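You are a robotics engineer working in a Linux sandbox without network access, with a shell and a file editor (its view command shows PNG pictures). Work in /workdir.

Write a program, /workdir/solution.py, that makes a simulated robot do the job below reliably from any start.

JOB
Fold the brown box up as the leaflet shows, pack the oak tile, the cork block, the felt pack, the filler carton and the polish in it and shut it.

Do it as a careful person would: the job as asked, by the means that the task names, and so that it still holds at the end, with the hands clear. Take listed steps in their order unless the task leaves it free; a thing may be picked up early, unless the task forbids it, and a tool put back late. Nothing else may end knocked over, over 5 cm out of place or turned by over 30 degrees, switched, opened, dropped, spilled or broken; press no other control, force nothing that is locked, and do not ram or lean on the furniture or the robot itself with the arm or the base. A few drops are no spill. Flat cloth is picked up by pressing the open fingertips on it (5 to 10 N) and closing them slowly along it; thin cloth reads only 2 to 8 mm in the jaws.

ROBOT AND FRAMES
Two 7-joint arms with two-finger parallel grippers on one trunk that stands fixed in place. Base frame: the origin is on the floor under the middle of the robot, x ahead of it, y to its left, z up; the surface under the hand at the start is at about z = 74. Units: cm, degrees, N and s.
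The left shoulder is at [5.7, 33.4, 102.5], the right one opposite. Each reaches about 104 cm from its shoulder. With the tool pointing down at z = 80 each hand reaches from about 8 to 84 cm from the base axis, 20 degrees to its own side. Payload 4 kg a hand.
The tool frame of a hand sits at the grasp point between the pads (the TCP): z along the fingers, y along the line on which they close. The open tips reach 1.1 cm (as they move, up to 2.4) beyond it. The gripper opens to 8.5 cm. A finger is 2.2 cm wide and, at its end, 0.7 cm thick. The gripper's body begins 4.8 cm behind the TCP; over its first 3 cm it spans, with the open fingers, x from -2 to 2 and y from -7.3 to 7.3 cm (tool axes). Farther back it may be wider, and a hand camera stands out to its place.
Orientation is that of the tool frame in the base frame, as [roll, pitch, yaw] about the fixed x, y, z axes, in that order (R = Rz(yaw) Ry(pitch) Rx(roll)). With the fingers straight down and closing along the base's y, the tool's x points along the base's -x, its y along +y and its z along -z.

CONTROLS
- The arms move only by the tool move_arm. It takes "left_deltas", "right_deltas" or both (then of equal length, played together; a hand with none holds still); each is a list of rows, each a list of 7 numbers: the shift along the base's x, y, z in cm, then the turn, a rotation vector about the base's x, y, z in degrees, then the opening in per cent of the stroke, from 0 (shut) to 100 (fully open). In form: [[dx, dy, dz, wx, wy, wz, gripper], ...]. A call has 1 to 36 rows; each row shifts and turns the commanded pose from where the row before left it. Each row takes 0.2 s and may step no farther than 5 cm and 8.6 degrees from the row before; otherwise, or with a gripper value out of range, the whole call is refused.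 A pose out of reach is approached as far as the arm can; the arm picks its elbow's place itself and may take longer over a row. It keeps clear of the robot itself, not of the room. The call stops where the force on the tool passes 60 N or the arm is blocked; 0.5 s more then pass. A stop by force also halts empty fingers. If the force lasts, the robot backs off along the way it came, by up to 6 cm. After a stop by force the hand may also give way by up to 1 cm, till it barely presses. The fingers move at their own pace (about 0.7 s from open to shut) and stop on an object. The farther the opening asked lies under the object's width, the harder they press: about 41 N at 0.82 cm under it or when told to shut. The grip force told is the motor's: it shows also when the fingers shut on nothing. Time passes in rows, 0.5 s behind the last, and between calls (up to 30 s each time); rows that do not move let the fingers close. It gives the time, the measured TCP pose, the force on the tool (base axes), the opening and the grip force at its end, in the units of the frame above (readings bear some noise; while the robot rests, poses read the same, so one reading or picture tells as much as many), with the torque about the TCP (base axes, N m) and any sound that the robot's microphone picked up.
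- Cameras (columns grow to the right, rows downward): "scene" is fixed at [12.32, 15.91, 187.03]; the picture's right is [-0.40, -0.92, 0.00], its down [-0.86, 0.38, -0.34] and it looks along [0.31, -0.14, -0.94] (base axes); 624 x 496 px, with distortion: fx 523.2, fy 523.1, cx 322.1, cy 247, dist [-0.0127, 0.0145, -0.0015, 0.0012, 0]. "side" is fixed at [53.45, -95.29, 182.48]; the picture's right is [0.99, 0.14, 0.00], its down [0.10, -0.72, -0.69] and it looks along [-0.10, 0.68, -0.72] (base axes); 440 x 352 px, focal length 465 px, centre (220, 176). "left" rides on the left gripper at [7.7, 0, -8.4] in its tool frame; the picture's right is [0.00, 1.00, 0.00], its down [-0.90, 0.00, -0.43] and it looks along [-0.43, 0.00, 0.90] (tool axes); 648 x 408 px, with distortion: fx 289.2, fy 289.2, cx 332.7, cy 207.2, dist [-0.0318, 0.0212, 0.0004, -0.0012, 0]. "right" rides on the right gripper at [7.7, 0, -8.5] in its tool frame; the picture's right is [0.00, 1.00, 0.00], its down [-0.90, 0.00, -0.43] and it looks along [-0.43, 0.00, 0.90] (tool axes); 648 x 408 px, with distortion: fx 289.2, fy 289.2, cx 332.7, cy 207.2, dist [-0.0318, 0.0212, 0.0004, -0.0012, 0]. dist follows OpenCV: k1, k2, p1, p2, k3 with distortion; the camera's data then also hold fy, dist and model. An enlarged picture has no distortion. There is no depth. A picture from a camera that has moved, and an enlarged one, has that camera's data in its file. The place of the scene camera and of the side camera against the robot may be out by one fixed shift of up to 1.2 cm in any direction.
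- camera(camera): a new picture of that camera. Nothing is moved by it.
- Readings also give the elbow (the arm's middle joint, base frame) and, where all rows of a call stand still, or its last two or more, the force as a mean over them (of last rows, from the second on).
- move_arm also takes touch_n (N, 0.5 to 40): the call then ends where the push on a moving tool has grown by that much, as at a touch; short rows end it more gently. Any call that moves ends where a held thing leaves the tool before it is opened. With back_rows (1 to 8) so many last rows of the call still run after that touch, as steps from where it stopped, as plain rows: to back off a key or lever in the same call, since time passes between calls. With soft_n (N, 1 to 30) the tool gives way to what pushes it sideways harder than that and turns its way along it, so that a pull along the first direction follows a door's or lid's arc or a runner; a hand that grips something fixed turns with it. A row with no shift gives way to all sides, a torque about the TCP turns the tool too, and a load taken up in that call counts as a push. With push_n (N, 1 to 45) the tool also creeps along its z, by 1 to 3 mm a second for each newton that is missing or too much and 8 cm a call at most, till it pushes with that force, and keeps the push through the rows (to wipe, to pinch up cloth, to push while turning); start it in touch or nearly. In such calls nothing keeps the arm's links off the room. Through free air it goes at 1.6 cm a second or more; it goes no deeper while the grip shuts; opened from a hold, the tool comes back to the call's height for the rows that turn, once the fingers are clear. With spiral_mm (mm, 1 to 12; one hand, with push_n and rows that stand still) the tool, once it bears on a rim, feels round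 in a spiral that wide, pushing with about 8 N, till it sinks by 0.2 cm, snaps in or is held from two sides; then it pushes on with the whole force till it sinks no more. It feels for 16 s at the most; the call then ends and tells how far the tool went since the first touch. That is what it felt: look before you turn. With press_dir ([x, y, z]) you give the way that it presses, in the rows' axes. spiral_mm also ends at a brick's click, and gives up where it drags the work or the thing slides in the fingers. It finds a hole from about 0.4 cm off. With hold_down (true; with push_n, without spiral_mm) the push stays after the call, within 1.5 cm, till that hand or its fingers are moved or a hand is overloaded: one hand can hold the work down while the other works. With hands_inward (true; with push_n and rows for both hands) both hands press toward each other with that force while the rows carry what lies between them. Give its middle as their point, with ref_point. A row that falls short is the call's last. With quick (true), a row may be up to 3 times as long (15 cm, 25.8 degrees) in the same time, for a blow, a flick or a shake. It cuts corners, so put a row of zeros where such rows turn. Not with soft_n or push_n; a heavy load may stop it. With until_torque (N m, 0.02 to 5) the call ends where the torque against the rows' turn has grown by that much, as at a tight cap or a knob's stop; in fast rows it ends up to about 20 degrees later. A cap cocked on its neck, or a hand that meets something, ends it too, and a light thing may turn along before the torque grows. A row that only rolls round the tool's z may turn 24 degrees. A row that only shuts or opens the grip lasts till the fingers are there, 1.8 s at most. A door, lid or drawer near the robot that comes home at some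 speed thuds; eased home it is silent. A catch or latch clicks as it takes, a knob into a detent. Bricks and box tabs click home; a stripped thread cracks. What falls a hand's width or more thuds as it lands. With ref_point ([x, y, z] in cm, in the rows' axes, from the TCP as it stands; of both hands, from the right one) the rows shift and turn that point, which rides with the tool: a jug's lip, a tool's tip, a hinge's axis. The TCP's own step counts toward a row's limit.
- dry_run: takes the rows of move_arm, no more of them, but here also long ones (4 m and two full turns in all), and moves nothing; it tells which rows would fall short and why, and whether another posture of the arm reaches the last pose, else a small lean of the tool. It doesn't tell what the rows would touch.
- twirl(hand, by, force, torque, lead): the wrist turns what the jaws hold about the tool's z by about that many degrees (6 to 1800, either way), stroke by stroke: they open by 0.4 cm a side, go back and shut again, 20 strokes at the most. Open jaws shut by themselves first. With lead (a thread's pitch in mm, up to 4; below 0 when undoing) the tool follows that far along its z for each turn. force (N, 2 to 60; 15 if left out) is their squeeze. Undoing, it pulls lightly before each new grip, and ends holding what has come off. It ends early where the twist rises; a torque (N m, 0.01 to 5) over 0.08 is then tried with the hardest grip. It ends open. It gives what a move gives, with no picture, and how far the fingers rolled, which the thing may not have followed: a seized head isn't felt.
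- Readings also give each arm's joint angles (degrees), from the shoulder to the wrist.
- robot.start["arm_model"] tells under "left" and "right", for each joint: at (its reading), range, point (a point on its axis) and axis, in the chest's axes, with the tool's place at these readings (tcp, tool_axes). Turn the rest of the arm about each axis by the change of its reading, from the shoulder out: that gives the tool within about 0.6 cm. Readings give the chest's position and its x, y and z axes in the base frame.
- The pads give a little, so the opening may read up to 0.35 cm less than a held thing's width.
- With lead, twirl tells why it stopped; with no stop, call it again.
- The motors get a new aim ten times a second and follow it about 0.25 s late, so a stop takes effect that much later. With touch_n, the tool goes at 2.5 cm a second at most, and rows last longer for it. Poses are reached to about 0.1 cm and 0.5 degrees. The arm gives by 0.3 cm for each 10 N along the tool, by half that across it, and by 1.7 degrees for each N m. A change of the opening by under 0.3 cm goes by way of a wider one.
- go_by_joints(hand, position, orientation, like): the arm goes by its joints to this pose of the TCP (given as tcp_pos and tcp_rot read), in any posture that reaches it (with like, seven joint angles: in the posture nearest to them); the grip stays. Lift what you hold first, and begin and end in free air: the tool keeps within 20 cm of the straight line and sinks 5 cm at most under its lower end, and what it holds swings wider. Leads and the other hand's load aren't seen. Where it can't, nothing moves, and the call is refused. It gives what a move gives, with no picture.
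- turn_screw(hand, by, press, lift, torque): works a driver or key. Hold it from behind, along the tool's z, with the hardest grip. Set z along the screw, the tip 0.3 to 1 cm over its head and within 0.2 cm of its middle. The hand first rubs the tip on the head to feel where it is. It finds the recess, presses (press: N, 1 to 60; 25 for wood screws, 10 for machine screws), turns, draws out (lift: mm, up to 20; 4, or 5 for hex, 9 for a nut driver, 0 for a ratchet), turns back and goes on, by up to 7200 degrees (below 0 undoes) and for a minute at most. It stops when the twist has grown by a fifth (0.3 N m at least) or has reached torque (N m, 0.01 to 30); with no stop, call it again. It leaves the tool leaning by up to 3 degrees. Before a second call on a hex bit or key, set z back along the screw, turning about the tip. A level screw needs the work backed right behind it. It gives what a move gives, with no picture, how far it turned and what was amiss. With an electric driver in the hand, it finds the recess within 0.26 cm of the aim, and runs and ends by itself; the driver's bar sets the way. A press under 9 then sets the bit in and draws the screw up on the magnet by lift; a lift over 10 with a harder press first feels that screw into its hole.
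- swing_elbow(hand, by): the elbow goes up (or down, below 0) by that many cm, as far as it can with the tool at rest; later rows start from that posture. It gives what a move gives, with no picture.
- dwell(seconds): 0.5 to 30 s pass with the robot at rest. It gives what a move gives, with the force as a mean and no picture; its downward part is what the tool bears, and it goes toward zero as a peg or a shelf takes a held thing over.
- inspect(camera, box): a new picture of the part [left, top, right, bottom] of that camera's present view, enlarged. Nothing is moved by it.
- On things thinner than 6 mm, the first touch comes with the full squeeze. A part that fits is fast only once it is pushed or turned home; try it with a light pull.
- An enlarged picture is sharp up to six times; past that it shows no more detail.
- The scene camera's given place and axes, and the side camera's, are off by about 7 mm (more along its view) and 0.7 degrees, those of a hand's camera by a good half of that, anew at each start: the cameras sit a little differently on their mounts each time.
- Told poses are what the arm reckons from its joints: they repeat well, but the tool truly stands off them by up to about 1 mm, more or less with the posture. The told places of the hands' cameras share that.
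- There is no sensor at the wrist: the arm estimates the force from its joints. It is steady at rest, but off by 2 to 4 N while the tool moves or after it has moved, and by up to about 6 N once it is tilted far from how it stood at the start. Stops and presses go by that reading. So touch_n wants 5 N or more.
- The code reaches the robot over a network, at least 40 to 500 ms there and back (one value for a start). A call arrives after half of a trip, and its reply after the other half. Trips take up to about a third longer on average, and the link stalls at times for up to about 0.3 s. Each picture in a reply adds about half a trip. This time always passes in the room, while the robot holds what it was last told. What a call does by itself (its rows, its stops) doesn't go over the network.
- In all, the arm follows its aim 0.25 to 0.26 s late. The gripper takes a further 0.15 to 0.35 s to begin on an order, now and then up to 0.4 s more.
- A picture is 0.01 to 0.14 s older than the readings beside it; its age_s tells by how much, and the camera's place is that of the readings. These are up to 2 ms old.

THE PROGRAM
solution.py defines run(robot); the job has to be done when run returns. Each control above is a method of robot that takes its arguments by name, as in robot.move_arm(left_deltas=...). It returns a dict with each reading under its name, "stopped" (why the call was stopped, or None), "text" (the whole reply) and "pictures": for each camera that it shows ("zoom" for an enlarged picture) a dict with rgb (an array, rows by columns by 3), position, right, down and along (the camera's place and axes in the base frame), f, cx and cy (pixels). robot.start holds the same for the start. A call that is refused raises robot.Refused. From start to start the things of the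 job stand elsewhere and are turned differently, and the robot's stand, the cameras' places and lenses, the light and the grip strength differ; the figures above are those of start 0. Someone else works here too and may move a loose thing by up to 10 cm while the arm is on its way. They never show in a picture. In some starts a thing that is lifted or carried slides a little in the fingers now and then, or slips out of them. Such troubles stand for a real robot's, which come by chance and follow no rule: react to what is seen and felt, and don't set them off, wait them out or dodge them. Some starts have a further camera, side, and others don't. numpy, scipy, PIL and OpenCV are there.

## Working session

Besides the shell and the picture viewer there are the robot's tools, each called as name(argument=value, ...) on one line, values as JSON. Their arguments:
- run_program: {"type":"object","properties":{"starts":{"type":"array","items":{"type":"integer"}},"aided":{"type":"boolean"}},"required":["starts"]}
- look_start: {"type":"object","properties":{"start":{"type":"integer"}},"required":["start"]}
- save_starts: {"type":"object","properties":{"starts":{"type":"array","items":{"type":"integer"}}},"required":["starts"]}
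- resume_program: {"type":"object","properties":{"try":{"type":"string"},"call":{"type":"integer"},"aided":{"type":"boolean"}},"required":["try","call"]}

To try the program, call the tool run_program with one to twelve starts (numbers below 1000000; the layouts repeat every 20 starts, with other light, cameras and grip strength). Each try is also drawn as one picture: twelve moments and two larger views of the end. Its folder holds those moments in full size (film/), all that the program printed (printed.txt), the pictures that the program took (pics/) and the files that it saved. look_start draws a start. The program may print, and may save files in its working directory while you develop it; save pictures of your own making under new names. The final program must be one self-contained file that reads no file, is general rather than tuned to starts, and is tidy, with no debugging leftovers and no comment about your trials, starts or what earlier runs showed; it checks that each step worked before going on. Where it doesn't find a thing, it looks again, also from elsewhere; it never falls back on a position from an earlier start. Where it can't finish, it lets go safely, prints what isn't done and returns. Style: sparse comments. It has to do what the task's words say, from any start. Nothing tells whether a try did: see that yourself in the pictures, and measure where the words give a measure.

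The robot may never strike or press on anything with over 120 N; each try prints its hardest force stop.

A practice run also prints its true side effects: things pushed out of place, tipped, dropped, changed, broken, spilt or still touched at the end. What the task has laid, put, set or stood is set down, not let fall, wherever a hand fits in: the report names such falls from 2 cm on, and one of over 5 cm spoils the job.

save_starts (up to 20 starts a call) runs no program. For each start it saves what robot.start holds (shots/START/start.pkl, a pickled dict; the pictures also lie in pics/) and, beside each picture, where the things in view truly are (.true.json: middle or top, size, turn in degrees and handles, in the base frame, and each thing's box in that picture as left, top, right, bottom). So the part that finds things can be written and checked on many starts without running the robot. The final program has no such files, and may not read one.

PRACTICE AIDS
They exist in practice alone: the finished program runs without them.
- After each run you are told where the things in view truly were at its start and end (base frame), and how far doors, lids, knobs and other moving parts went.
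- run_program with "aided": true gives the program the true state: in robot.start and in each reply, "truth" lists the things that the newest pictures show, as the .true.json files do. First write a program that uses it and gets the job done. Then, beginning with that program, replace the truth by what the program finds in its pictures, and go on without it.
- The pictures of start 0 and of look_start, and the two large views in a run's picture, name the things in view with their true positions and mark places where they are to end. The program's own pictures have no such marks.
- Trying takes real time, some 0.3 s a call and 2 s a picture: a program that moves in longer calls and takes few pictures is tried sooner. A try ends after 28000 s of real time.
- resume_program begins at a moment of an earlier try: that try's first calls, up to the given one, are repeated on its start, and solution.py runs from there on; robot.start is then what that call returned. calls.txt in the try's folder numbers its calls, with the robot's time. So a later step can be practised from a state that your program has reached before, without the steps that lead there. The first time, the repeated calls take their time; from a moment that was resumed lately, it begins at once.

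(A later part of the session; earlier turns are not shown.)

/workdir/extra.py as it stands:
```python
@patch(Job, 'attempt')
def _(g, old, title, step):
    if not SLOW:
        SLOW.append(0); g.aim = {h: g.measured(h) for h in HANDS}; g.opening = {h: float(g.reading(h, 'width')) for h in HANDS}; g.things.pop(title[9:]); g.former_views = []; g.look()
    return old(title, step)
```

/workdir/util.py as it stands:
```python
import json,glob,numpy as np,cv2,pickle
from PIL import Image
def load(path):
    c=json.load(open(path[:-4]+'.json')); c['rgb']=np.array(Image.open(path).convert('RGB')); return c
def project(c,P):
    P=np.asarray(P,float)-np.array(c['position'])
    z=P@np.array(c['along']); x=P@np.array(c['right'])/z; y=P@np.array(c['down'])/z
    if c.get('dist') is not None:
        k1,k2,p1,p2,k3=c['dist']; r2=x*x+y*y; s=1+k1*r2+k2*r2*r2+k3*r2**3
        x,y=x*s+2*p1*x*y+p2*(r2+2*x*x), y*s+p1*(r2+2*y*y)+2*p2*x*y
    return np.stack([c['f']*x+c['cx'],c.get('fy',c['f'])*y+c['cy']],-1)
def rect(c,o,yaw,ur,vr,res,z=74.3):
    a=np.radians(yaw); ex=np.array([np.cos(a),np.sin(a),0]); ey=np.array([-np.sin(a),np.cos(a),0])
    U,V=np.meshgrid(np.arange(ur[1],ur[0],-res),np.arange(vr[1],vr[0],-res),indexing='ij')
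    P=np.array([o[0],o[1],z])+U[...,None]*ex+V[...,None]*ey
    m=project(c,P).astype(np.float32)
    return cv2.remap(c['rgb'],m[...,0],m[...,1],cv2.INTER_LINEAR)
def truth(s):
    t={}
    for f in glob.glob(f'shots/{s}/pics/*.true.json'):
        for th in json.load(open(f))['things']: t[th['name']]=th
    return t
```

```bash
cd /workdir && cut -c1-190 runs/062_start1015/log.txt | head -50
```

```text
== 15 pack the felt pack #329 t656
 look #332 err[0.1,-0.1,-0.4] no-pol
 plan l c0 [0,22,18]A(-90;-0,-0) sw32 r9.0 + r c2 [0,-10,18]A(90;-0,-0) sw32 r9.0 gap11.4
 #333 t662 travel l:[-0,22,18] F[1,0,1] r:[0,-10,18.1] F[-1,-0,0] box[-0.1,0,0.4,0] wt=95 Nfe=90 iw=84 fw=90 Ns=91 Ffe=90 lid=-2 flap=22 Fw=94 Nw=92 
 look #336 err[0.1,-0,-0.4] flap=19/22
 plan r c11 [0.5,-16.6,7.5]A(84;7,-34) sw32 r0.6 + l c0 [0,22,18]A(-90;-0,-0) sw32 r9.0 gap9.8
 plan r c11 [0.5,-16.6,7.5]A(84;7,-34) sw32 r0.6 + l c0 [0,22,18]A(-90;-0,-0) sw32 r9.0 gap9.8
 #337 t675 travel l:[0,22,18] F[1,1,2] r:[0.4,-16.6,7.5] F[-1,0,0] w7.68/0 
 elbow right 55->32.0 q[-38,63,-65,99,31,39,41]
 MOVED #341 err[0.1,0,-0.4] cor[0,-0.8,7.6] fel@[-0,-14.1,2.7]t90e[0.1,0.1,0]y0[-0.6,0.2,0]h5.4 no-pol
 plan r c64 [0,-14,6.5]A(-174;9,2) sw32 r-0.7 + l c0 [0,22,18]A(-90;-0,-0) sw32 r9.0 gap9.8
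 #342 t684 rise r:[0.4,-16.7,8.9] F[-1,-1,0] w7.68/0 
 #343 t688 travel l:[-0,22,18] F[-0,2,1] r:[0.1,-14,6.5] F[0,-1,0] w3.96/0 
 look #346 err[0.1,0,-0.4] fil[0.4,0.3,-10.5] fel@[-0.1,-14.1,2.7]t90e[0,0.1,0]y-0[-0.3,0.4,0]h5.4
TROUBLE #346 it lies under the lid or stands on its edge
 #347 t693 let_go r:[0.4,-13.9,9.5] F[0,-1,-0] w3.96/0 
 #348 t694 let_go l:[-0,21.9,21] F[-0,1,1] 
 look #351 err[0.1,0,-0.4] fil[0.2,0,-6.5] fel@[-0.1,-14.1,2.7]t90e[-0.4,-0.1,0.2]y-2[-7.3,1.7,0.2]h5.4
 plan r c81 [-0.3,-13.9,6.5]A(-177;1,7) sw32 r-1.1 + l c8 [-6,22,18]A(-90;-0,-0) sw32 r9.0 gap9.7
 plan r c0 [-0.3,-14,9.5]A(180;-0,-0) sw32 r2.6 + l c8 [-6,22,18]A(-90;-0,-0) sw32 r9.0 gap20.1
 #352 t703 travel l:[-6,22,18] F[1,-0,3] r:[-0.3,-14,9.5] F[-0,-1,-0] 
 look #355 err[0.1,0,-0.4] fel@[-0,-14.1,2.7]t90e[-0.3,0.3,0.1]y2[5.3,1.5,0.1]h5.4 no-pol
 #356 t708 hold_down r:[-0.3,-14,6.3] F[-1,-2,-0] 
 #357 t710 hold_down r:[-0.4,-14,5.3] F[-1,-1,9] 
 #358 t711 slide r:[-0.3,-17.2,5.3] F[2,-3,8] 
 #359 t712 rise r:[-0.2,-17.2,9] F[-0,-0,-0] 
 MOVED #362 err[0.1,0,-0.4] fel@[0.1,-17.9,0.9]t180e[-0.1,0.2,0]y0[-0.1,0.2,0]h1.8 no-pol
 plan r c15 [-0,-17.7,6.1]A(94;1,-9) sw32 r0.5 + l c8 [-6,22,18]A(-90;-0,-0) sw32 r9.0 gap9.8
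 #363 t724 travel l:[-6,22,18] F[0,1,3] r:[-0,-17.7,6] F[-1,-1,-0] w7.60/0 
 elbow right 19->32.0 q[-3,42,-27,97,14,41,51]
 look #367 err[0.1,0,-0.4] fel@[0.1,-18,0.9]t180e[0.1,0.2,0]y-0[-0.2,0.4,0]h1.8 no-pol
 #368 t733 pick_up r:[0.1,-17.7,2.6] F[0,-1,-1] w7.60/0 
 #369 t735 pick_up r:[0.1,-17.7,0] F[-0,-0,0] w7.60/0 
 #370 t737 pick_up r:[0.1,-17.7,0.1] F[1,-1,1] w5.28/25 
 #371 t738 rise r:[0.2,-17.8,9] F[0,-1,-1] w5.28/24 
 #372 t742 travel l:[-6,22,18] F[-0,0,3] r:[-5.5,-3.1,7.4] F[-1,-1,-0] w5.28/24 Nbe=90 
 elbow right 54->32.0 q[6,64,-61,67,45,78,104]
 look #376 err[0.1,0,-0.4] Nbe=97/90 no-pol no-cor
 slid [-0,0,0] true [0,-0.1,0.1] tilt 179
 #377 t748 put_in r:[-5.6,-3.2,3.3] F[-2,0,-0] w5.28/25 
 #378 t750 put_in r:[-5.6,-3.2,0.4] F[-1,-0,4] w5.33/24 Fs=91 
 #379 t752 put_in r:[-5.6,-3.2,0.4] F[0,-2,-0] w6.12/0 
 #380 t753 put_in r:[-5.1,-3.2,3.4] F[-0,1,0] w6.12/0 
 #381 t754 rise r:[-5.1,-3.2,12] F[0,-1,-0] w6.12/0 
 look #384 err[0,0,-0.5] Nbe=97/90 no-pol
DONE #384 t754 cpu47
```

```bash
cd /workdir && rm -f extra.py && python3 mk.py final && mkdir -p my/v063 && cp geo.py vis.py rig.py plan.py job.py solution.py my/v063/ && wc -l solution.py && (python3 -m pyflakes solution.py 2>&1 | head -5); grep -n "#" solution.py
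```

```text
1461 solution.py
python3.13: No module named pyflakes
17:# The box's frame lies on the table under the middle of its floor: U leads away from the robot, V toward the lid.
109:# Each panel: its parent, the way outward from its crease, the crease's place along that way, and its flat outline.
174:# The things to pack, in their order: length, width and height, and a place in the box (u, v, heading of the length).
191:# Tints run between two ends, as print or shade mixes in. The cork block's underside is dark red.
419:    # A shaded side may look like the ground, so only the top loses by covering it.
452:# Spheres round the shut hand: place from the finger tips in tool axes, radius, and the share of the opening that moves it.
1053:            # The finger is beyond the table's edge.
1123:                # The rising finger keeps the ear's lower edge out of the slots in the floor.
1178:            # A wall that is curled already has to be raised by the outer finger.
1284:        # The raised lid sinks to the table under the finger.
```

run_program(starts=[70,71,72,73,74,75,76,77,78,79])

```text
start 70: the program ran to its end; ended at 884 s after 490 calls; force stops 0; side effects: none; picture: runs/063_start70/film.png
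truly, at the start (base frame, cm): brown box middle [62.4, -5.6, 74.1], turned -16.0 degrees; oak tile middle [71.0, 39.7, 74.9], turned 44.0 degrees; brown box inside top [62.5, -5.5, 74.3], turned -16.0 degrees; cork block middle [57.6, 42.8, 74.9], turned -31.0 degrees; felt pack middle [62.8, -36.8, 74.9], turned 60.0 degrees; filler carton middle [73.9, -32.9, 74.8], turned -37.0 degrees; polish middle [53.1, -33.4, 74.9], turned -148.0 degrees; brown box left lid wing middle [58.6, 22.6, 74.1], turned to 0.0 degrees (shut 90.0, open 0.0); brown box left back ear middle [54.0, 10.4, 74.1], turned to 0.0 degrees (shut 90.0, open 0.0); brown box inner wall middle [57.2, -23.5, 74.1], turned to 0.0 degrees (shut 90.0, open 0.0); brown box left front ear middle [46.6, -14.8, 74.1], turned to -0.0 degrees (shut 90.0, open 0.0); brown box wall top middle [58.0, -20.9, 74.1], turned to 0.0 degrees (shut 90.0, open 0.0); brown box front wall middle [58.8, -18.2, 74.1], turned to -0.0 degrees (shut 90.0, open 0.0); brown box lid middle [69.7, 19.0, 74.1], turned to 0.0 degrees (shut 90.0, open 0.0); brown box back wall middle [66.1, 7.0, 74.1], turned to -0.0 degrees (shut 90.0, open 0.0); brown box left side middle [50.3, -2.1, 74.1], turned to 0.0 degrees (shut 90.0, open 0.0)
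truly, at the end (base frame, cm): brown box inside top [61.8, -6.3, 74.3], turned -17.0 degrees; brown box wall top middle [58.7, -16.3, 79.0], turned to 91.9 degrees (shut 90.0, open 0.0); brown box lid flap middle [58.9, -15.5, 76.8], turned to 86.5 degrees (shut 90.0, open 0.0); brown box inner wall middle [58.8, -15.9, 76.6], turned to 87.2 degrees (shut 90.0, open 0.0); brown box front wall middle [58.6, -16.6, 76.6], turned to 89.4 degrees (shut 90.0, open 0.0); brown box lid middle [62.0, -5.7, 78.9], turned to 93.2 degrees (shut 90.0, open 0.0); brown box back wall middle [65.0, 3.9, 76.6], turned to 87.5 degrees (shut 90.0, open 0.0); brown box left lid wing middle [52.7, -3.1, 77.0], turned to 91.0 degrees (shut 90.0, open 0.0); brown box right lid wing middle [71.1, -8.9, 77.0], turned to 93.3 degrees (shut 90.0, open 0.0); brown box left side middle [52.1, -3.4, 76.6], turned to 90.3 degrees (shut 90.0, open 0.0); brown box right side middle [71.5, -9.5, 76.6], turned to 90.1 degrees (shut 90.0, open 0.0); leaflet middle [94.4, -6.2, 87.3], turned -96.0 degrees
truly, parts that move: brown box left lid wing turns from 90 (shut) to 0 (open) degrees: 0 at the start, 0 to 154.5 on the way, 91 at the end; brown box left back ear turns from 90 (shut) to 0 (open) degrees: 0 at the start, -74.4 to 163 on the way, 89.5 at the end; brown box inner wall turns from 90 (shut) to 0 (open) degrees: 0 at the start, -0.9 to 109.3 on the way, 87.2 at the end; brown box left front ear turns from 90 (shut) to 0 (open) degrees: -0 at the start, -74.5 to 164.7 on the way, 89.6 at the end; brown box wall top turns from 90 (shut) to 0 (open) degrees: 0 at the start, 0 to 98.2 on the way, 91.9 at the end; brown box front wall turns from 90 (shut) to 0 (open) degrees: -0 at the start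, -0 to 90.9 on the way, 89.4 at the end; brown box lid turns from 90 (shut) to 0 (open) degrees: 0 at the start, -1.6 to 93.2 on the way, 93.2 at the end; brown box back wall turns from 90 (shut) to 0 (open) degrees: -0 at the start, -0.2 to 90.6 on the way, 87.5 at the end
Could not lock the front wall: the tabs have not clicked
Could not pack the filler carton: it has slipped from the fingers
Could not pack the polish: it has slipped from the fingers
Could not pack the polish: it is not in its place
The box is folded, packed and shut.

start 71: the program ran to its end; ended at 859 s after 397 calls; force stops 0; side effects: none; picture: runs/063_start71/film.png
truly, at the start (base frame, cm): brown box middle [47.3, -21.2, 74.1], turned -8.0 degrees; oak tile middle [50.3, 31.3, 74.9], turned -173.0 degrees; brown box inside top [47.3, -21.0, 74.3], turned -8.0 degrees; cork block middle [40.2, 22.6, 74.9], turned 80.0 degrees; felt pack middle [41.7, -47.0, 74.9], turned -8.0 degrees; filler carton middle [48.3, -59.8, 74.8], turned -14.0 degrees; polish middle [32.1, -49.6, 74.9], turned 131.0 degrees; brown box lid middle [51.0, 4.3, 74.1], turned to 0.0 degrees (shut 90.0, open 0.0); brown box left lid wing middle [39.6, 6.3, 74.1], turned to 0.0 degrees (shut 90.0, open 0.0); brown box back wall middle [49.2, -8.2, 74.1], turned to -0.0 degrees (shut 90.0, open 0.0); brown box left back ear middle [36.7, -6.4, 74.1], turned to 0.0 degrees (shut 90.0, open 0.0); brown box lid flap middle [52.8, 16.3, 74.1], turned to 0.0 degrees (shut 90.0, open 0.0); brown box right lid wing middle [62.6, 2.9, 74.1], turned to 0.0 degrees (shut 90.0, open 0.0); brown box right back ear middle [61.6, -10.1, 74.1], turned to 0.0 degrees (shut 90.0, open 0.0); brown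 box inner wall middle [44.5, -39.6, 74.1], turned to 0.0 degrees (shut 90.0, open 0.0); brown box left side middle [34.8, -19.3, 74.1], turned to 0.0 degrees (shut 90.0, open 0.0)
truly, at the end (base frame, cm): brown box wall top middle [45.3, -31.4, 79.0], turned to 92.8 degrees (shut 90.0, open 0.0); brown box lid flap middle [45.4, -30.6, 76.8], turned to 86.4 degrees (shut 90.0, open 0.0); brown box inner wall middle [45.3, -31.0, 76.6], turned to 86.3 degrees (shut 90.0, open 0.0); brown box front wall middle [45.2, -31.7, 76.6], turned to 89.4 degrees (shut 90.0, open 0.0); brown box lid middle [47.0, -20.5, 78.9], turned to 93.3 degrees (shut 90.0, open 0.0); brown box back wall middle [48.6, -10.5, 76.6], turned to 87.5 degrees (shut 90.0, open 0.0); brown box left lid wing middle [37.4, -19.2, 77.0], turned to 91.8 degrees (shut 90.0, open 0.0); brown box right lid wing middle [56.4, -22.3, 77.0], turned to 93.2 degrees (shut 90.0, open 0.0); brown box left side middle [36.9, -19.6, 76.6], turned to 91.3 degrees (shut 90.0, open 0.0); brown box right side middle [56.9, -22.8, 76.6], turned to 91.4 degrees (shut 90.0, open 0.0); leaflet middle [80.4, -18.8, 87.3], turned -102.0 degrees
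truly, parts that move: brown box lid turns from 90 (shut) to 0 (open) degrees: 0 at the start, -1.6 to 93.3 on the way, 93.3 at the end; brown box left lid wing turns from 90 (shut) to 0 (open) degrees: 0 at the start, 0 to 155.7 on the way, 91.8 at the end; brown box back wall turns from 90 (shut) to 0 (open) degrees: -0 at the start, -0.2 to 90.6 on the way, 87.5 at the end; brown box left back ear turns from 90 (shut) to 0 (open) degrees: 0 at the start, -74.8 to 163.1 on the way, 89.5 at the end; brown box lid flap turns from 90 (shut) to 0 (open) degrees: 0 at the start, 0 to 108.6 on the way, 86.4 at the end; brown box right lid wing turns from 90 (shut) to 0 (open) degrees: 0 at the start, 0 to 158.4 on the way, 93.2 at the end; brown box right back ear turns from 90 (shut) to 0 (open) degrees: 0 at the start, -75.4 to 161.5 on the way, 89.5 at the end; brown box inner wall turns from 90 (shut) to 0 (open) degrees: 0 at the start, -1.6 to 109.7 on the way, 86.3 at the end
Could not pack the filler carton: it is not squarely and alone between the fingers
The box is folded, packed and shut.

start 72: the program ran to its end; ended at 789 s after 383 calls; force stops 0; side effects: none; picture: runs/063_start72/film.png
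truly, at the start (base frame, cm): brown box middle [58.3, -2.6, 74.1], turned 11.0 degrees; oak tile middle [51.6, 47.2, 74.9], turned -148.0 degrees; brown box inside top [58.2, -2.4, 74.3], turned 11.0 degrees; cork block middle [73.5, 51.8, 74.9], turned -67.0 degrees; felt pack middle [65.2, -31.8, 74.9], turned 161.0 degrees; filler carton middle [54.5, -37.1, 74.8], turned -63.0 degrees; polish middle [44.8, -31.0, 74.9], turned -5.0 degrees; brown box lid middle [53.5, 22.7, 74.1], turned to 0.0 degrees (shut 90.0, open 0.0); brown box left lid wing middle [42.0, 20.9, 74.1], turned to 0.0 degrees (shut 90.0, open 0.0); brown box back wall middle [55.8, 10.3, 74.1], turned to -0.0 degrees (shut 90.0, open 0.0); brown box left back ear middle [43.5, 8.0, 74.1], turned to 0.0 degrees (shut 90.0, open 0.0); brown box lid flap middle [51.3, 34.7, 74.1], turned to 0.0 degrees (shut 90.0, open 0.0); brown box right lid wing middle [64.9, 25.2, 74.1], turned to 0.0 degrees (shut 90.0, open 0.0); brown box left front ear middle [48.3, -17.9, 74.1], turned to -0.0 degrees (shut 90.0, open 0.0); brown box inner wall middle [61.7, -20.9, 74.1], turned to 0.0 degrees (shut 90.0, open 0.0); brown box wall top middle [61.2, -18.2, 74.1], turned to -0.0 degrees (shut 90.0, open 0.0)
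truly, at the end (base frame, cm): brown box wall top middle [59.8, -13.2, 79.0], turned to 93.9 degrees (shut 90.0, open 0.0); brown box lid flap middle [59.7, -12.4, 76.7], turned to 86.3 degrees (shut 90.0, open 0.0); brown box front wall middle [59.9, -13.6, 76.6], turned to 89.4 degrees (shut 90.0, open 0.0); brown box inner wall middle [59.8, -12.9, 76.6], turned to 85.2 degrees (shut 90.0, open 0.0); brown box lid middle [57.8, -2.4, 78.9], turned to 93.4 degrees (shut 90.0, open 0.0); brown box back wall middle [55.9, 7.5, 76.6], turned to 87.5 degrees (shut 90.0, open 0.0); brown box left lid wing middle [48.4, -4.5, 76.9], turned to 92.7 degrees (shut 90.0, open 0.0); brown box right lid wing middle [67.1, -0.9, 76.9], turned to 96.9 degrees (shut 90.0, open 0.0); brown box left side middle [48.0, -5.0, 76.6], turned to 90.5 degrees (shut 90.0, open 0.0); brown box right side middle [67.9, -1.2, 76.6], turned to 90.0 degrees (shut 90.0, open 0.0); leaflet middle [89.4, -1.2, 87.3], turned -96.0 degrees
truly, parts that move: brown box lid turns from 90 (shut) to 0 (open) degrees: 0 at the start, -1.6 to 93.4 on the way, 93.4 at the end; brown box left lid wing turns from 90 (shut) to 0 (open) degrees: 0 at the start, 0 to 156.8 on the way, 92.7 at the end; brown box back wall turns from 90 (shut) to 0 (open) degrees: -0 at the start, -0.2 to 90.6 on the way, 87.5 at the end; brown box left back ear turns from 90 (shut) to 0 (open) degrees: 0 at the start, -73.5 to 164.2 on the way, 89.5 at the end; brown box lid flap turns from 90 (shut) to 0 (open) degrees: 0 at the start, 0 to 104.6 on the way, 86.3 at the end; brown box right lid wing turns from 90 (shut) to 0 (open) degrees: 0 at the start, 0 to 164.3 on the way, 96.9 at the end; brown box left front ear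 turns from 90 (shut) to 0 (open) degrees: -0 at the start, -73.5 to 166.2 on the way, 89.6 at the end; brown box inner wall turns from 90 (shut) to 0 (open) degrees: 0 at the start, -0.9 to 109 on the way, 85.2 at the end
The box is folded, packed and shut.

start 73: the program ran to its end; ended at 764 s after 430 calls; force stops 0; side effects: none; picture: runs/063_start73/film.png
truly, at the start (base frame, cm): brown box middle [56.8, -22.0, 74.1], turned -23.0 degrees; oak tile middle [78.6, 31.0, 74.9], turned -145.0 degrees; brown box inside top [56.9, -21.8, 74.3], turned -23.0 degrees; cork block middle [50.7, 23.3, 74.9], turned -89.0 degrees; felt pack middle [53.1, -52.0, 74.9], turned 128.0 degrees; filler carton middle [77.1, -52.7, 74.8], turned -96.0 degrees; polish middle [42.9, -43.3, 74.9], turned -112.0 degrees; brown box left lid wing middle [56.1, 6.6, 74.1], turned to 0.0 degrees (shut 90.0, open 0.0); brown box left back ear middle [50.2, -5.0, 74.1], turned to 0.0 degrees (shut 90.0, open 0.0); brown box inner wall middle [49.6, -39.2, 74.1], turned to 0.0 degrees (shut 90.0, open 0.0); brown box wall top middle [50.7, -36.6, 74.1], turned to 0.0 degrees (shut 90.0, open 0.0); brown box front wall middle [51.7, -34.1, 74.1], turned to -0.0 degrees (shut 90.0, open 0.0); brown box left front ear middle [40.1, -29.3, 74.1], turned to -0.0 degrees (shut 90.0, open 0.0); brown box right front ear middle [63.3, -39.0, 74.1], turned to -0.0 degrees (shut 90.0, open 0.0); brown box lid middle [66.7, 1.8, 74.1], turned to 0.0 degrees (shut 90.0, open 0.0); brown box back wall middle [61.9, -9.8, 74.1], turned to -0.0 degrees (shut 90.0, open 0.0)
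truly, at the end (base frame, cm): brown box inside top [56.4, -21.7, 74.3], turned -23.0 degrees; brown box wall top middle [52.2, -31.4, 79.0], turned to 92.9 degrees (shut 90.0, open 0.0); brown box front wall middle [52.1, -31.7, 76.6], turned to 89.4 degrees (shut 90.0, open 0.0); brown box inner wall middle [52.3, -31.0, 76.6], turned to 86.3 degrees (shut 90.0, open 0.0); brown box lid flap middle [52.5, -30.6, 76.5], turned to 85.9 degrees (shut 90.0, open 0.0); brown box lid middle [56.6, -21.2, 78.8], turned to 93.8 degrees (shut 90.0, open 0.0); brown box back wall middle [60.6, -12.0, 76.6], turned to 87.5 degrees (shut 90.0, open 0.0); brown box right lid wing middle [65.3, -25.3, 76.9], turned to 92.6 degrees (shut 90.0, open 0.0); brown box left lid wing middle [47.6, -17.6, 76.9], turned to 91.8 degrees (shut 90.0, open 0.0); brown box right side middle [65.6, -25.9, 76.6], turned to 90.2 degrees (shut 90.0, open 0.0); brown box left side middle [47.0, -17.8, 76.6], turned to 90.1 degrees (shut 90.0, open 0.0); leaflet middle [89.8, -20.0, 87.3], turned -99.0 degrees
truly, parts that move: brown box left lid wing turns from 90 (shut) to 0 (open) degrees: 0 at the start, 0 to 156.2 on the way, 91.8 at the end; brown box left back ear turns from 90 (shut) to 0 (open) degrees: 0 at the start, -74.4 to 163.9 on the way, 89.4 at the end; brown box inner wall turns from 90 (shut) to 0 (open) degrees: 0 at the start, -1.6 to 109.4 on the way, 86.3 at the end; brown box wall top turns from 90 (shut) to 0 (open) degrees: 0 at the start, 0 to 98.4 on the way, 92.9 at the end; brown box front wall turns from 90 (shut) to 0 (open) degrees: -0 at the start, -0 to 90.7 on the way, 89.4 at the end; brown box left front ear turns from 90 (shut) to 0 (open) degrees: -0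 at the start, -74.5 to 161.6 on the way, 89.6 at the end; brown box right front ear turns from 90 (shut) to 0 (open) degrees: -0 at the start, -76.6 to 162.7 on the way, 89.6 at the end; brown box lid turns from 90 (shut) to 0 (open) degrees: 0 at the start, -1.6 to 93.8 on the way, 93.8 at the end
Could not raise the front wall: the front wall is bent by only 0 degrees
The box is folded, packed and shut.

start 74: the program ran to its end; ended at 666 s after 374 calls; force stops 0; side effects: none; picture: runs/063_start74/film.png
truly, at the start (base frame, cm): brown box middle [48.5, -9.9, 74.1], turned 16.0 degrees; oak tile middle [58.6, 31.9, 74.9], turned -96.0 degrees; brown box inside top [48.5, -9.7, 74.3], turned 16.0 degrees; cork block middle [68.1, 46.8, 74.9], turned -129.0 degrees; felt pack middle [37.5, -38.5, 74.9], turned 123.0 degrees; filler carton middle [51.2, -45.3, 74.8], turned 49.0 degrees; polish middle [31.9, -28.2, 74.9], turned -105.0 degrees; brown box right lid wing middle [52.4, 18.4, 74.1], turned to 0.0 degrees (shut 90.0, open 0.0); brown box left front ear middle [40.2, -26.1, 74.1], turned to -0.0 degrees (shut 90.0, open 0.0); brown box wall top middle [53.0, -25.1, 74.1], turned to -0.0 degrees (shut 90.0, open 0.0); brown box inner wall middle [53.8, -27.8, 74.1], turned to 0.0 degrees (shut 90.0, open 0.0); brown box front wall middle [52.2, -22.5, 74.1], turned to -0.0 degrees (shut 90.0, open 0.0); brown box right back ear middle [56.9, 6.2, 74.1], turned to 0.0 degrees (shut 90.0, open 0.0); brown box lid middle [41.3, 14.8, 74.1], turned to 0.0 degrees (shut 90.0, open 0.0); brown box back wall middle [44.8, 2.7, 74.1], turned to -0.0 degrees (shut 90.0, open 0.0); brown box left side middle [36.4, -13.4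, 74.1], turned to 0.0 degrees (shut 90.0, open 0.0)
truly, at the end (base frame, cm): brown box middle [48.3, -10.0, 74.1], turned 16.0 degrees; brown box wall top middle [51.2, -19.9, 79.0], turned to 91.0 degrees (shut 90.0, open 0.0); brown box lid flap middle [51.0, -19.1, 76.7], turned to 86.4 degrees (shut 90.0, open 0.0); brown box inner wall middle [51.1, -19.6, 76.6], turned to 88.1 degrees (shut 90.0, open 0.0); brown box front wall middle [51.3, -20.3, 76.6], turned to 89.4 degrees (shut 90.0, open 0.0); brown box lid middle [48.1, -9.3, 78.9], turned to 93.3 degrees (shut 90.0, open 0.0); brown box back wall middle [45.3, 0.3, 76.6], turned to 87.5 degrees (shut 90.0, open 0.0); brown box left lid wing middle [39.0, -12.3, 77.0], turned to 92.0 degrees (shut 90.0, open 0.0); brown box right lid wing middle [57.3, -6.9, 77.0], turned to 95.4 degrees (shut 90.0, open 0.0); brown box left side middle [38.6, -12.9, 76.6], turned to 90.3 degrees (shut 90.0, open 0.0); brown box right side middle [58.0, -7.1, 76.6], turned to 90.2 degrees (shut 90.0, open 0.0); leaflet middle [80.1, -8.5, 87.3], turned -100.0 degrees
truly, parts that move: brown box right lid wing turns from 90 (shut) to 0 (open) degrees: 0 at the start, 0 to 162.1 on the way, 95.4 at the end; brown box left front ear turns from 90 (shut) to 0 (open) degrees: -0 at the start, -73.7 to 164.4 on the way, 89.6 at the end; brown box wall top turns from 90 (shut) to 0 (open) degrees: -0 at the start, -0 to 98.1 on the way, 91 at the end; brown box inner wall turns from 90 (shut) to 0 (open) degrees: 0 at the start, -0.8 to 109.3 on the way, 88.1 at the end; brown box front wall turns from 90 (shut) to 0 (open) degrees: -0 at the start, -0 to 90.8 on the way, 89.4 at the end; brown box right back ear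 turns from 90 (shut) to 0 (open) degrees: 0 at the start, -76.9 to 162.3 on the way, 89.4 at the end; brown box lid turns from 90 (shut) to 0 (open) degrees: 0 at the start, -1.6 to 93.3 on the way, 93.3 at the end; brown box back wall turns from 90 (shut) to 0 (open) degrees: -0 at the start, -0.2 to 90.6 on the way, 87.5 at the end
The box is folded, packed and shut.

start 75: the program ran to its end; ended at 783 s after 410 calls; force stops 0; side effects: none; picture: runs/063_start75/film.png
truly, at the start (base frame, cm): brown box middle [60.5, 4.5, 74.1], turned -15.0 degrees; oak tile middle [85.9, 46.9, 74.9], turned 46.0 degrees; brown box inside top [60.5, 4.7, 74.3], turned -15.0 degrees; cork block middle [59.5, 51.7, 74.9], turned -89.0 degrees; felt pack middle [54.6, -23.1, 74.9], turned 157.0 degrees; filler carton middle [77.0, -35.9, 74.8], turned 171.0 degrees; polish middle [52.5, -37.7, 74.9], turned 100.0 degrees; brown box left back ear middle [51.7, 20.4, 74.1], turned to 0.0 degrees (shut 90.0, open 0.0); brown box left side middle [48.3, 7.8, 74.1], turned to 0.0 degrees (shut 90.0, open 0.0); brown box back wall middle [63.9, 17.2, 74.1], turned to -0.0 degrees (shut 90.0, open 0.0); brown box inner wall middle [55.7, -13.5, 74.1], turned to 0.0 degrees (shut 90.0, open 0.0); brown box left lid wing middle [56.0, 32.7, 74.1], turned to 0.0 degrees (shut 90.0, open 0.0); brown box wall top middle [56.4, -10.9, 74.1], turned to 0.0 degrees (shut 90.0, open 0.0); brown box front wall middle [57.1, -8.2, 74.1], turned to -0.0 degrees (shut 90.0, open 0.0); brown box left front ear middle [44.9, -5.0, 74.1], turned to -0.0 degrees (shut 90.0, open 0.0); brown box lid middle [67.1, 29.4, 74.1], turned to 0.0 degrees (shut 90.0, open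 0.0)
truly, at the end (base frame, cm): brown box inside top [60.4, 4.1, 74.3], turned -15.0 degrees; brown box wall top middle [57.8, -6.1, 79.0], turned to 94.0 degrees (shut 90.0, open 0.0); brown box lid flap middle [58.0, -5.2, 76.8], turned to 86.5 degrees (shut 90.0, open 0.0); brown box front wall middle [57.7, -6.4, 76.6], turned to 89.4 degrees (shut 90.0, open 0.0); brown box inner wall middle [57.9, -5.7, 76.6], turned to 85.1 degrees (shut 90.0, open 0.0); brown box lid middle [60.6, 4.6, 78.9], turned to 93.1 degrees (shut 90.0, open 0.0); brown box back wall middle [63.1, 14.4, 76.6], turned to 87.5 degrees (shut 90.0, open 0.0); brown box right lid wing middle [69.8, 1.9, 77.0], turned to 93.1 degrees (shut 90.0, open 0.0); brown box left lid wing middle [51.1, 6.8, 77.0], turned to 90.4 degrees (shut 90.0, open 0.0); brown box left side middle [50.6, 6.5, 76.6], turned to 90.4 degrees (shut 90.0, open 0.0); brown box right side middle [70.2, 1.4, 76.6], turned to 90.3 degrees (shut 90.0, open 0.0); leaflet middle [94.0, -6.4, 87.3], turned -101.0 degrees
truly, parts that move: brown box left back ear turns from 90 (shut) to 0 (open) degrees: 0 at the start, -72.9 to 161.2 on the way, 89.5 at the end; brown box left side turns from 90 (shut) to 0 (open) degrees: 0 at the start, 0 to 159.1 on the way, 90.4 at the end; brown box back wall turns from 90 (shut) to 0 (open) degrees: -0 at the start, -0.2 to 90.6 on the way, 87.5 at the end; brown box inner wall turns from 90 (shut) to 0 (open) degrees: 0 at the start, -0.7 to 109.3 on the way, 85.1 at the end; brown box left lid wing turns from 90 (shut) to 0 (open) degrees: 0 at the start, 0 to 153.9 on the way, 90.4 at the end; brown box wall top turns from 90 (shut) to 0 (open) degrees: 0 at the start, -1.1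 to 98.3 on the way, 94 at the end; brown box front wall turns from 90 (shut) to 0 (open) degrees: -0 at the start, -0 to 91 on the way, 89.4 at the end; brown box left front ear turns from 90 (shut) to 0 (open) degrees: -0 at the start, -73 to 164.2 on the way, 89.6 at the end
Could not fold the near wing up: the near wing is bent by only 0 degrees
The box is folded, packed and shut.

start 76: the program ran to its end; ended at 747 s after 421 calls; force stops 0; side effects: none; picture: runs/063_start76/film.png
truly, at the start (base frame, cm): brown box middle [53.4, -2.4, 74.1], turned -5.0 degrees; oak tile middle [73.3, 39.2, 74.9], turned -7.0 degrees; brown box inside top [53.4, -2.3, 74.3], turned -5.0 degrees; cork block middle [47.5, 43.9, 74.9], turned 37.0 degrees; felt pack middle [62.5, -35.9, 74.9], turned 33.0 degrees; filler carton middle [45.6, -31.6, 74.8], turned -125.0 degrees; polish middle [51.7, -44.0, 74.9], turned 120.0 degrees; brown box back wall middle [54.6, 10.6, 74.1], turned to -0.0 degrees (shut 90.0, open 0.0); brown box lid middle [55.7, 23.2, 74.1], turned to 0.0 degrees (shut 90.0, open 0.0); brown box left back ear middle [42.0, 11.7, 74.1], turned to 0.0 degrees (shut 90.0, open 0.0); brown box left lid wing middle [44.1, 24.6, 74.1], turned to 0.0 degrees (shut 90.0, open 0.0); brown box right back ear middle [67.1, 9.5, 74.1], turned to 0.0 degrees (shut 90.0, open 0.0); brown box right lid wing middle [67.3, 22.5, 74.1], turned to 0.0 degrees (shut 90.0, open 0.0); brown box left front ear middle [39.7, -14.5, 74.1], turned to -0.0 degrees (shut 90.0, open 0.0); brown box left side middle [40.8, -1.3, 74.1], turned to 0.0 degrees (shut 90.0, open 0.0); brown box inner wall middle [51.7, -21.0, 74.1], turned to 0.0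 degrees (shut 90.0, open 0.0)
truly, at the end (base frame, cm): brown box middle [50.8, -2.8, 74.1], turned -4.0 degrees; brown box inside top [50.8, -2.6, 74.3], turned -4.0 degrees; brown box wall top middle [50.1, -13.1, 79.0], turned to 91.9 degrees (shut 90.0, open 0.0); brown box lid flap middle [50.1, -12.3, 76.9], turned to 86.7 degrees (shut 90.0, open 0.0); brown box inner wall middle [50.1, -12.7, 76.6], turned to 87.2 degrees (shut 90.0, open 0.0); brown box front wall middle [50.1, -13.4, 76.6], turned to 89.4 degrees (shut 90.0, open 0.0); brown box lid middle [50.9, -2.0, 79.0], turned to 93.0 degrees (shut 90.0, open 0.0); brown box back wall middle [51.6, 8.0, 76.6], turned to 87.4 degrees (shut 90.0, open 0.0); brown box left lid wing middle [41.2, -1.7, 77.0], turned to 92.1 degrees (shut 90.0, open 0.0); brown box right lid wing middle [60.4, -3.1, 77.0], turned to 92.3 degrees (shut 90.0, open 0.0); brown box left side middle [40.7, -2.0, 76.6], turned to 90.4 degrees (shut 90.0, open 0.0); brown box right side middle [60.9, -3.5, 76.6], turned to 90.3 degrees (shut 90.0, open 0.0); leaflet middle [79.4, -6.2, 87.3], turned -96.0 degrees
truly, parts that move: brown box back wall turns from 90 (shut) to 0 (open) degrees: -0 at the start, -0.2 to 90.6 on the way, 87.4 at the end; brown box lid turns from 90 (shut) to 0 (open) degrees: 0 at the start, -1.6 to 93 on the way, 93 at the end; brown box left back ear turns from 90 (shut) to 0 (open) degrees: 0 at the start, -76.1 to 163.1 on the way, 89.5 at the end; brown box left lid wing turns from 90 (shut) to 0 (open) degrees: 0 at the start, 0 to 156.3 on the way, 92.1 at the end; brown box right back ear turns from 90 (shut) to 0 (open) degrees: 0 at the start, -75.9 to 161.6 on the way, 91.5 at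 the end; brown box right lid wing turns from 90 (shut) to 0 (open) degrees: 0 at the start, 0 to 156.9 on the way, 92.3 at the end; brown box left front ear turns from 90 (shut) to 0 (open) degrees: -0 at the start, -76.2 to 165 on the way, 89.6 at the end; brown box left side turns from 90 (shut) to 0 (open) degrees: 0 at the start, 0 to 160.1 on the way, 90.4 at the end
Could not raise the front wall: the front wall is bent by only 0 degrees
The box is folded, packed and shut.

start 77: the program ran to its end; ended at 726 s after 383 calls; force stops 0; side effects: none; picture: runs/063_start77/film.png
truly, at the start (base frame, cm): brown box middle [51.1, -6.7, 74.1], turned 9.0 degrees; oak tile middle [48.5, 41.3, 74.9], turned 115.0 degrees; brown box inside top [51.1, -6.6, 74.3], turned 9.0 degrees; cork block middle [60.9, 37.2, 74.9], turned -79.0 degrees; felt pack middle [53.4, -41.5, 74.9], turned 166.0 degrees; filler carton middle [40.4, -53.6, 74.8], turned -27.0 degrees; polish middle [34.0, -31.1, 74.9], turned -18.0 degrees; brown box inner wall middle [54.2, -25.1, 74.1], turned to 0.0 degrees (shut 90.0, open 0.0); brown box wall top middle [53.7, -22.4, 74.1], turned to 0.0 degrees (shut 90.0, open 0.0); brown box front wall middle [53.3, -19.7, 74.1], turned to -0.0 degrees (shut 90.0, open 0.0); brown box left front ear middle [40.8, -21.9, 74.1], turned to -0.0 degrees (shut 90.0, open 0.0); brown box lid middle [46.9, 18.6, 74.1], turned to 0.0 degrees (shut 90.0, open 0.0); brown box right front ear middle [65.7, -17.7, 74.1], turned to -0.0 degrees (shut 90.0, open 0.0); brown box right lid wing middle [58.3, 20.9, 74.1], turned to 0.0 degrees (shut 90.0, open 0.0); brown box back wall middle [49.0, 6.2, 74.1], turned to -0.0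 degrees (shut 90.0, open 0.0); brown box right back ear middle [61.4, 8.2, 74.1], turned to 0.0 degrees (shut 90.0, open 0.0)
truly, at the end (base frame, cm): brown box wall top middle [52.7, -17.2, 79.0], turned to 94.1 degrees (shut 90.0, open 0.0); brown box lid flap middle [52.6, -16.3, 76.8], turned to 86.5 degrees (shut 90.0, open 0.0); brown box front wall middle [52.8, -17.5, 76.6], turned to 89.5 degrees (shut 90.0, open 0.0); brown box inner wall middle [52.6, -16.8, 76.6], turned to 85.1 degrees (shut 90.0, open 0.0); brown box lid middle [50.9, -6.3, 78.9], turned to 93.1 degrees (shut 90.0, open 0.0); brown box back wall middle [49.2, 3.7, 76.6], turned to 87.5 degrees (shut 90.0, open 0.0); brown box left lid wing middle [41.4, -8.2, 77.0], turned to 92.5 degrees (shut 90.0, open 0.0); brown box right lid wing middle [60.3, -5.0, 77.0], turned to 93.9 degrees (shut 90.0, open 0.0); brown box left side middle [41.0, -8.6, 76.6], turned to 90.8 degrees (shut 90.0, open 0.0); brown box right side middle [60.9, -5.3, 76.6], turned to 91.4 degrees (shut 90.0, open 0.0); leaflet middle [79.4, -16.2, 87.3], turned -96.0 degrees
truly, parts that move: brown box inner wall turns from 90 (shut) to 0 (open) degrees: 0 at the start, -1.6 to 109.2 on the way, 85.1 at the end; brown box wall top turns from 90 (shut) to 0 (open) degrees: 0 at the start, 0 to 98.8 on the way, 94.1 at the end; brown box front wall turns from 90 (shut) to 0 (open) degrees: -0 at the start, -0 to 91.1 on the way, 89.5 at the end; brown box left front ear turns from 90 (shut) to 0 (open) degrees: -0 at the start, -75.8 to 164.1 on the way, 89.6 at the end; brown box lid turns from 90 (shut) to 0 (open) degrees: 0 at the start, -1.6 to 93.1 on the way, 93.1 at the end; brown box right front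 ear turns from 90 (shut) to 0 (open) degrees: -0 at the start, -75.6 to 163.3 on the way, 89.6 at the end; brown box right lid wing turns from 90 (shut) to 0 (open) degrees: 0 at the start, 0 to 159.4 on the way, 93.9 at the end; brown box back wall turns from 90 (shut) to 0 (open) degrees: -0 at the start, -0.2 to 90.6 on the way, 87.5 at the end
The box is folded, packed and shut.

start 78: the program ran to its end; ended at 888 s after 406 calls; force stops 0; side effects: none; picture: runs/063_start78/film.png
truly, at the start (base frame, cm): brown box middle [50.8, -4.2, 74.1], turned -24.0 degrees; oak tile middle [68.5, 42.3, 74.9], turned 149.0 degrees; brown box inside top [50.8, -4.0, 74.3], turned -24.0 degrees; cork block middle [43.5, 33.9, 74.9], turned -166.0 degrees; felt pack middle [51.0, -31.4, 74.9], turned 17.0 degrees; filler carton middle [58.5, -52.2, 74.8], turned -74.0 degrees; polish middle [41.4, -30.9, 74.9], turned -164.0 degrees; brown box right front ear middle [57.0, -21.3, 74.1], turned to -0.0 degrees (shut 90.0, open 0.0); brown box inner wall middle [43.3, -21.3, 74.1], turned to 0.0 degrees (shut 90.0, open 0.0); brown box wall top middle [44.4, -18.8, 74.1], turned to 0.0 degrees (shut 90.0, open 0.0); brown box left back ear middle [44.4, 12.9, 74.1], turned to 0.0 degrees (shut 90.0, open 0.0); brown box front wall middle [45.5, -16.2, 74.1], turned to -0.0 degrees (shut 90.0, open 0.0); brown box left side middle [39.2, 0.9, 74.1], turned to 0.0 degrees (shut 90.0, open 0.0); brown box back wall middle [56.0, 7.9, 74.1], turned to -0.0 degrees (shut 90.0, open 0.0); brown box left lid wing middle [50.5, 24.4, 74.1], turned to 0.0 degrees (shut 90.0, open 0.0); brown box right side middle [62.3, -9.2, 74.1], turned to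 0.0 degrees (shut 90.0, open 0.0)
truly, at the end (base frame, cm): brown box inside top [50.8, -4.5, 74.3], turned -23.0 degrees; brown box wall top middle [46.7, -14.1, 79.0], turned to 94.1 degrees (shut 90.0, open 0.0); brown box lid flap middle [47.0, -13.4, 76.8], turned to 86.6 degrees (shut 90.0, open 0.0); brown box front wall middle [46.6, -14.5, 76.6], turned to 89.4 degrees (shut 90.0, open 0.0); brown box inner wall middle [46.8, -13.8, 76.6], turned to 85.1 degrees (shut 90.0, open 0.0); brown box lid middle [51.0, -4.0, 79.0], turned to 93.1 degrees (shut 90.0, open 0.0); brown box back wall middle [54.9, 5.3, 76.6], turned to 87.5 degrees (shut 90.0, open 0.0); brown box left lid wing middle [42.0, -0.5, 77.0], turned to 92.1 degrees (shut 90.0, open 0.0); brown box right lid wing middle [59.7, -8.0, 77.0], turned to 94.1 degrees (shut 90.0, open 0.0); brown box left side middle [41.4, -0.7, 76.6], turned to 90.5 degrees (shut 90.0, open 0.0); brown box right side middle [60.1, -8.5, 76.6], turned to 90.3 degrees (shut 90.0, open 0.0); leaflet middle [84.4, -11.2, 87.3], turned -96.0 degrees
truly, parts that move: brown box right front ear turns from 90 (shut) to 0 (open) degrees: -0 at the start, -77 to 162.6 on the way, 89.6 at the end; brown box inner wall turns from 90 (shut) to 0 (open) degrees: 0 at the start, -0.9 to 104.9 on the way, 85.1 at the end; brown box wall top turns from 90 (shut) to 0 (open) degrees: 0 at the start, 0 to 98.4 on the way, 94.1 at the end; brown box left back ear turns from 90 (shut) to 0 (open) degrees: 0 at the start, -74.3 to 164.4 on the way, 89.5 at the end; brown box front wall turns from 90 (shut) to 0 (open) degrees: -0 at the start, -0 to 90.8 on the way, 89.4 at the end; brown box left side turns from 90 (shut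) to 0 (open) degrees: 0 at the start, 0 to 159.6 on the way, 90.5 at the end; brown box back wall turns from 90 (shut) to 0 (open) degrees: -0 at the start, -0.2 to 90.6 on the way, 87.5 at the end; brown box left lid wing turns from 90 (shut) to 0 (open) degrees: 0 at the start, 0 to 156.3 on the way, 92.1 at the end
Could not pack the felt pack: it has slipped from the fingers
The box is folded, packed and shut.

start 79: the program ran to its end; ended at 711 s after 401 calls; force stops 0; side effects: none; picture: runs/063_start79/film.png
truly, at the start (base frame, cm): brown box middle [44.4, -8.1, 74.1], turned -8.0 degrees; oak tile middle [54.0, 41.9, 74.9], turned -46.0 degrees; brown box inside top [44.4, -7.9, 74.3], turned -8.0 degrees; cork block middle [43.0, 44.5, 74.9], turned -150.0 degrees; felt pack middle [53.0, -39.2, 74.9], turned -134.0 degrees; filler carton middle [43.8, -43.1, 74.8], turned 90.0 degrees; polish middle [35.4, -35.6, 74.9], turned -123.0 degrees; brown box inner wall middle [41.8, -26.6, 74.1], turned to 0.0 degrees (shut 90.0, open 0.0); brown box lid middle [47.9, 17.4, 74.1], turned to 0.0 degrees (shut 90.0, open 0.0); brown box wall top middle [42.2, -23.8, 74.1], turned to 0.0 degrees (shut 90.0, open 0.0); brown box left lid wing middle [36.4, 19.3, 74.1], turned to 0.0 degrees (shut 90.0, open 0.0); brown box front wall middle [42.6, -21.1, 74.1], turned to -0.0 degrees (shut 90.0, open 0.0); brown box back wall middle [46.2, 4.9, 74.1], turned to -0.0 degrees (shut 90.0, open 0.0); brown box right front ear middle [55.1, -22.9, 74.1], turned to -0.0 degrees (shut 90.0, open 0.0); brown box left back ear middle [33.7, 6.6, 74.1], turned to 0.0 degrees (shut 90.0, open 0.0); brown box lid flap middle [49.6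, 29.5, 74.1], turned to 0.0 degrees (shut 90.0, open 0.0)
truly, at the end (base frame, cm): brown box middle [44.3, -8.3, 74.1], turned -7.0 degrees; brown box wall top middle [43.1, -18.5, 79.0], turned to 92.6 degrees (shut 90.0, open 0.0); brown box lid flap middle [43.2, -17.7, 77.0], turned to 86.9 degrees (shut 90.0, open 0.0); brown box inner wall middle [43.1, -18.2, 76.6], turned to 86.6 degrees (shut 90.0, open 0.0); brown box front wall middle [43.1, -18.9, 76.6], turned to 89.4 degrees (shut 90.0, open 0.0); brown box lid middle [44.4, -7.5, 79.0], turned to 92.7 degrees (shut 90.0, open 0.0); brown box back wall middle [45.5, 2.4, 76.6], turned to 87.4 degrees (shut 90.0, open 0.0); brown box right lid wing middle [53.8, -9.0, 77.1], turned to 93.8 degrees (shut 90.0, open 0.0); brown box left lid wing middle [34.7, -6.8, 77.1], turned to 91.1 degrees (shut 90.0, open 0.0); brown box left side middle [34.2, -7.1, 76.6], turned to 90.4 degrees (shut 90.0, open 0.0); brown box right side middle [54.3, -9.4, 76.6], turned to 90.3 degrees (shut 90.0, open 0.0); leaflet middle [79.4, -11.2, 87.3], turned -96.0 degrees
truly, parts that move: brown box inner wall turns from 90 (shut) to 0 (open) degrees: 0 at the start, -0.5 to 109.8 on the way, 86.6 at the end; brown box lid turns from 90 (shut) to 0 (open) degrees: 0 at the start, -1.7 to 92.7 on the way, 92.7 at the end; brown box wall top turns from 90 (shut) to 0 (open) degrees: 0 at the start, 0 to 98 on the way, 92.6 at the end; brown box left lid wing turns from 90 (shut) to 0 (open) degrees: 0 at the start, 0 to 154.7 on the way, 91.1 at the end; brown box front wall turns from 90 (shut) to 0 (open) degrees: -0 at the start, -0 to 91.2 on the way, 89.4 at the end; brown box back wall turns from 90 (shut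) to 0 (open) degrees: -0 at the start, -0.2 to 90.6 on the way, 87.4 at the end; brown box right front ear turns from 90 (shut) to 0 (open) degrees: -0 at the start, -76.8 to 163.4 on the way, 89.6 at the end; brown box left back ear turns from 90 (shut) to 0 (open) degrees: 0 at the start, -75.9 to 164.6 on the way, 89.5 at the end
Could not pack the polish: it has slipped from the fingers
The box is folded, packed and shut.
```

```bash
cd /workdir && cat mont.py && cat > my/t33.py <<'E'
import sys,glob,os
sys.path.insert(0,'.')
import cv2,numpy as np,json
from util import load
tiles=[]
for d in sorted(glob.glob(f'runs/{sys.argv[1]}_*')):
    fs=sorted((f for f in glob.glob(d+'/pics/*_right.png')),key=lambda f:int(os.path.basename(f).split('_')[0]))
    im=cv2.resize(cv2.imread(fs[-int(sys.argv[2])]),None,fx=0.6,fy=0.6,interpolation=cv2.INTER_AREA)
    cv2.putText(im,d[14:],(5,22),0,0.8,(0,0,255),2); tiles.append(im)
while len(tiles)%4: tiles.append(0*tiles[0])
cv2.imwrite('my/m.png',np.vstack([np.hstack(tiles[k:k+4]) for k in range(0,len(tiles),4)]))
E
python3 my/t33.py 063 3
```

```text
import sys
from PIL import Image, ImageDraw
def mont(files,out,cols,scale=1.0):
    ims=[Image.open(f).convert('RGB') for f in files]
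    w=max(i.width for i in ims);h=max(i.height for i in ims)
    rows=(len(ims)+cols-1)//cols
    im=Image.new('RGB',(w*cols,h*rows))
    d=ImageDraw.Draw(im)
    for k,i in enumerate(ims):
        im.paste(i,(w*(k%cols),h*(k//cols)))
        d.text((w*(k%cols)+3,h*(k//cols)+3),'/'.join(files[k].split('/')[-3:]).replace('pics/',''),fill=(255,255,0),font_size=14)
    if scale!=1: im=im.resize((int(im.width*scale),int(im.height*scale)),Image.LANCZOS)
    im.save(out)
if __name__=='__main__':
    mont(sys.argv[4:],sys.argv[1],int(sys.argv[2]),float(sys.argv[3]))
```

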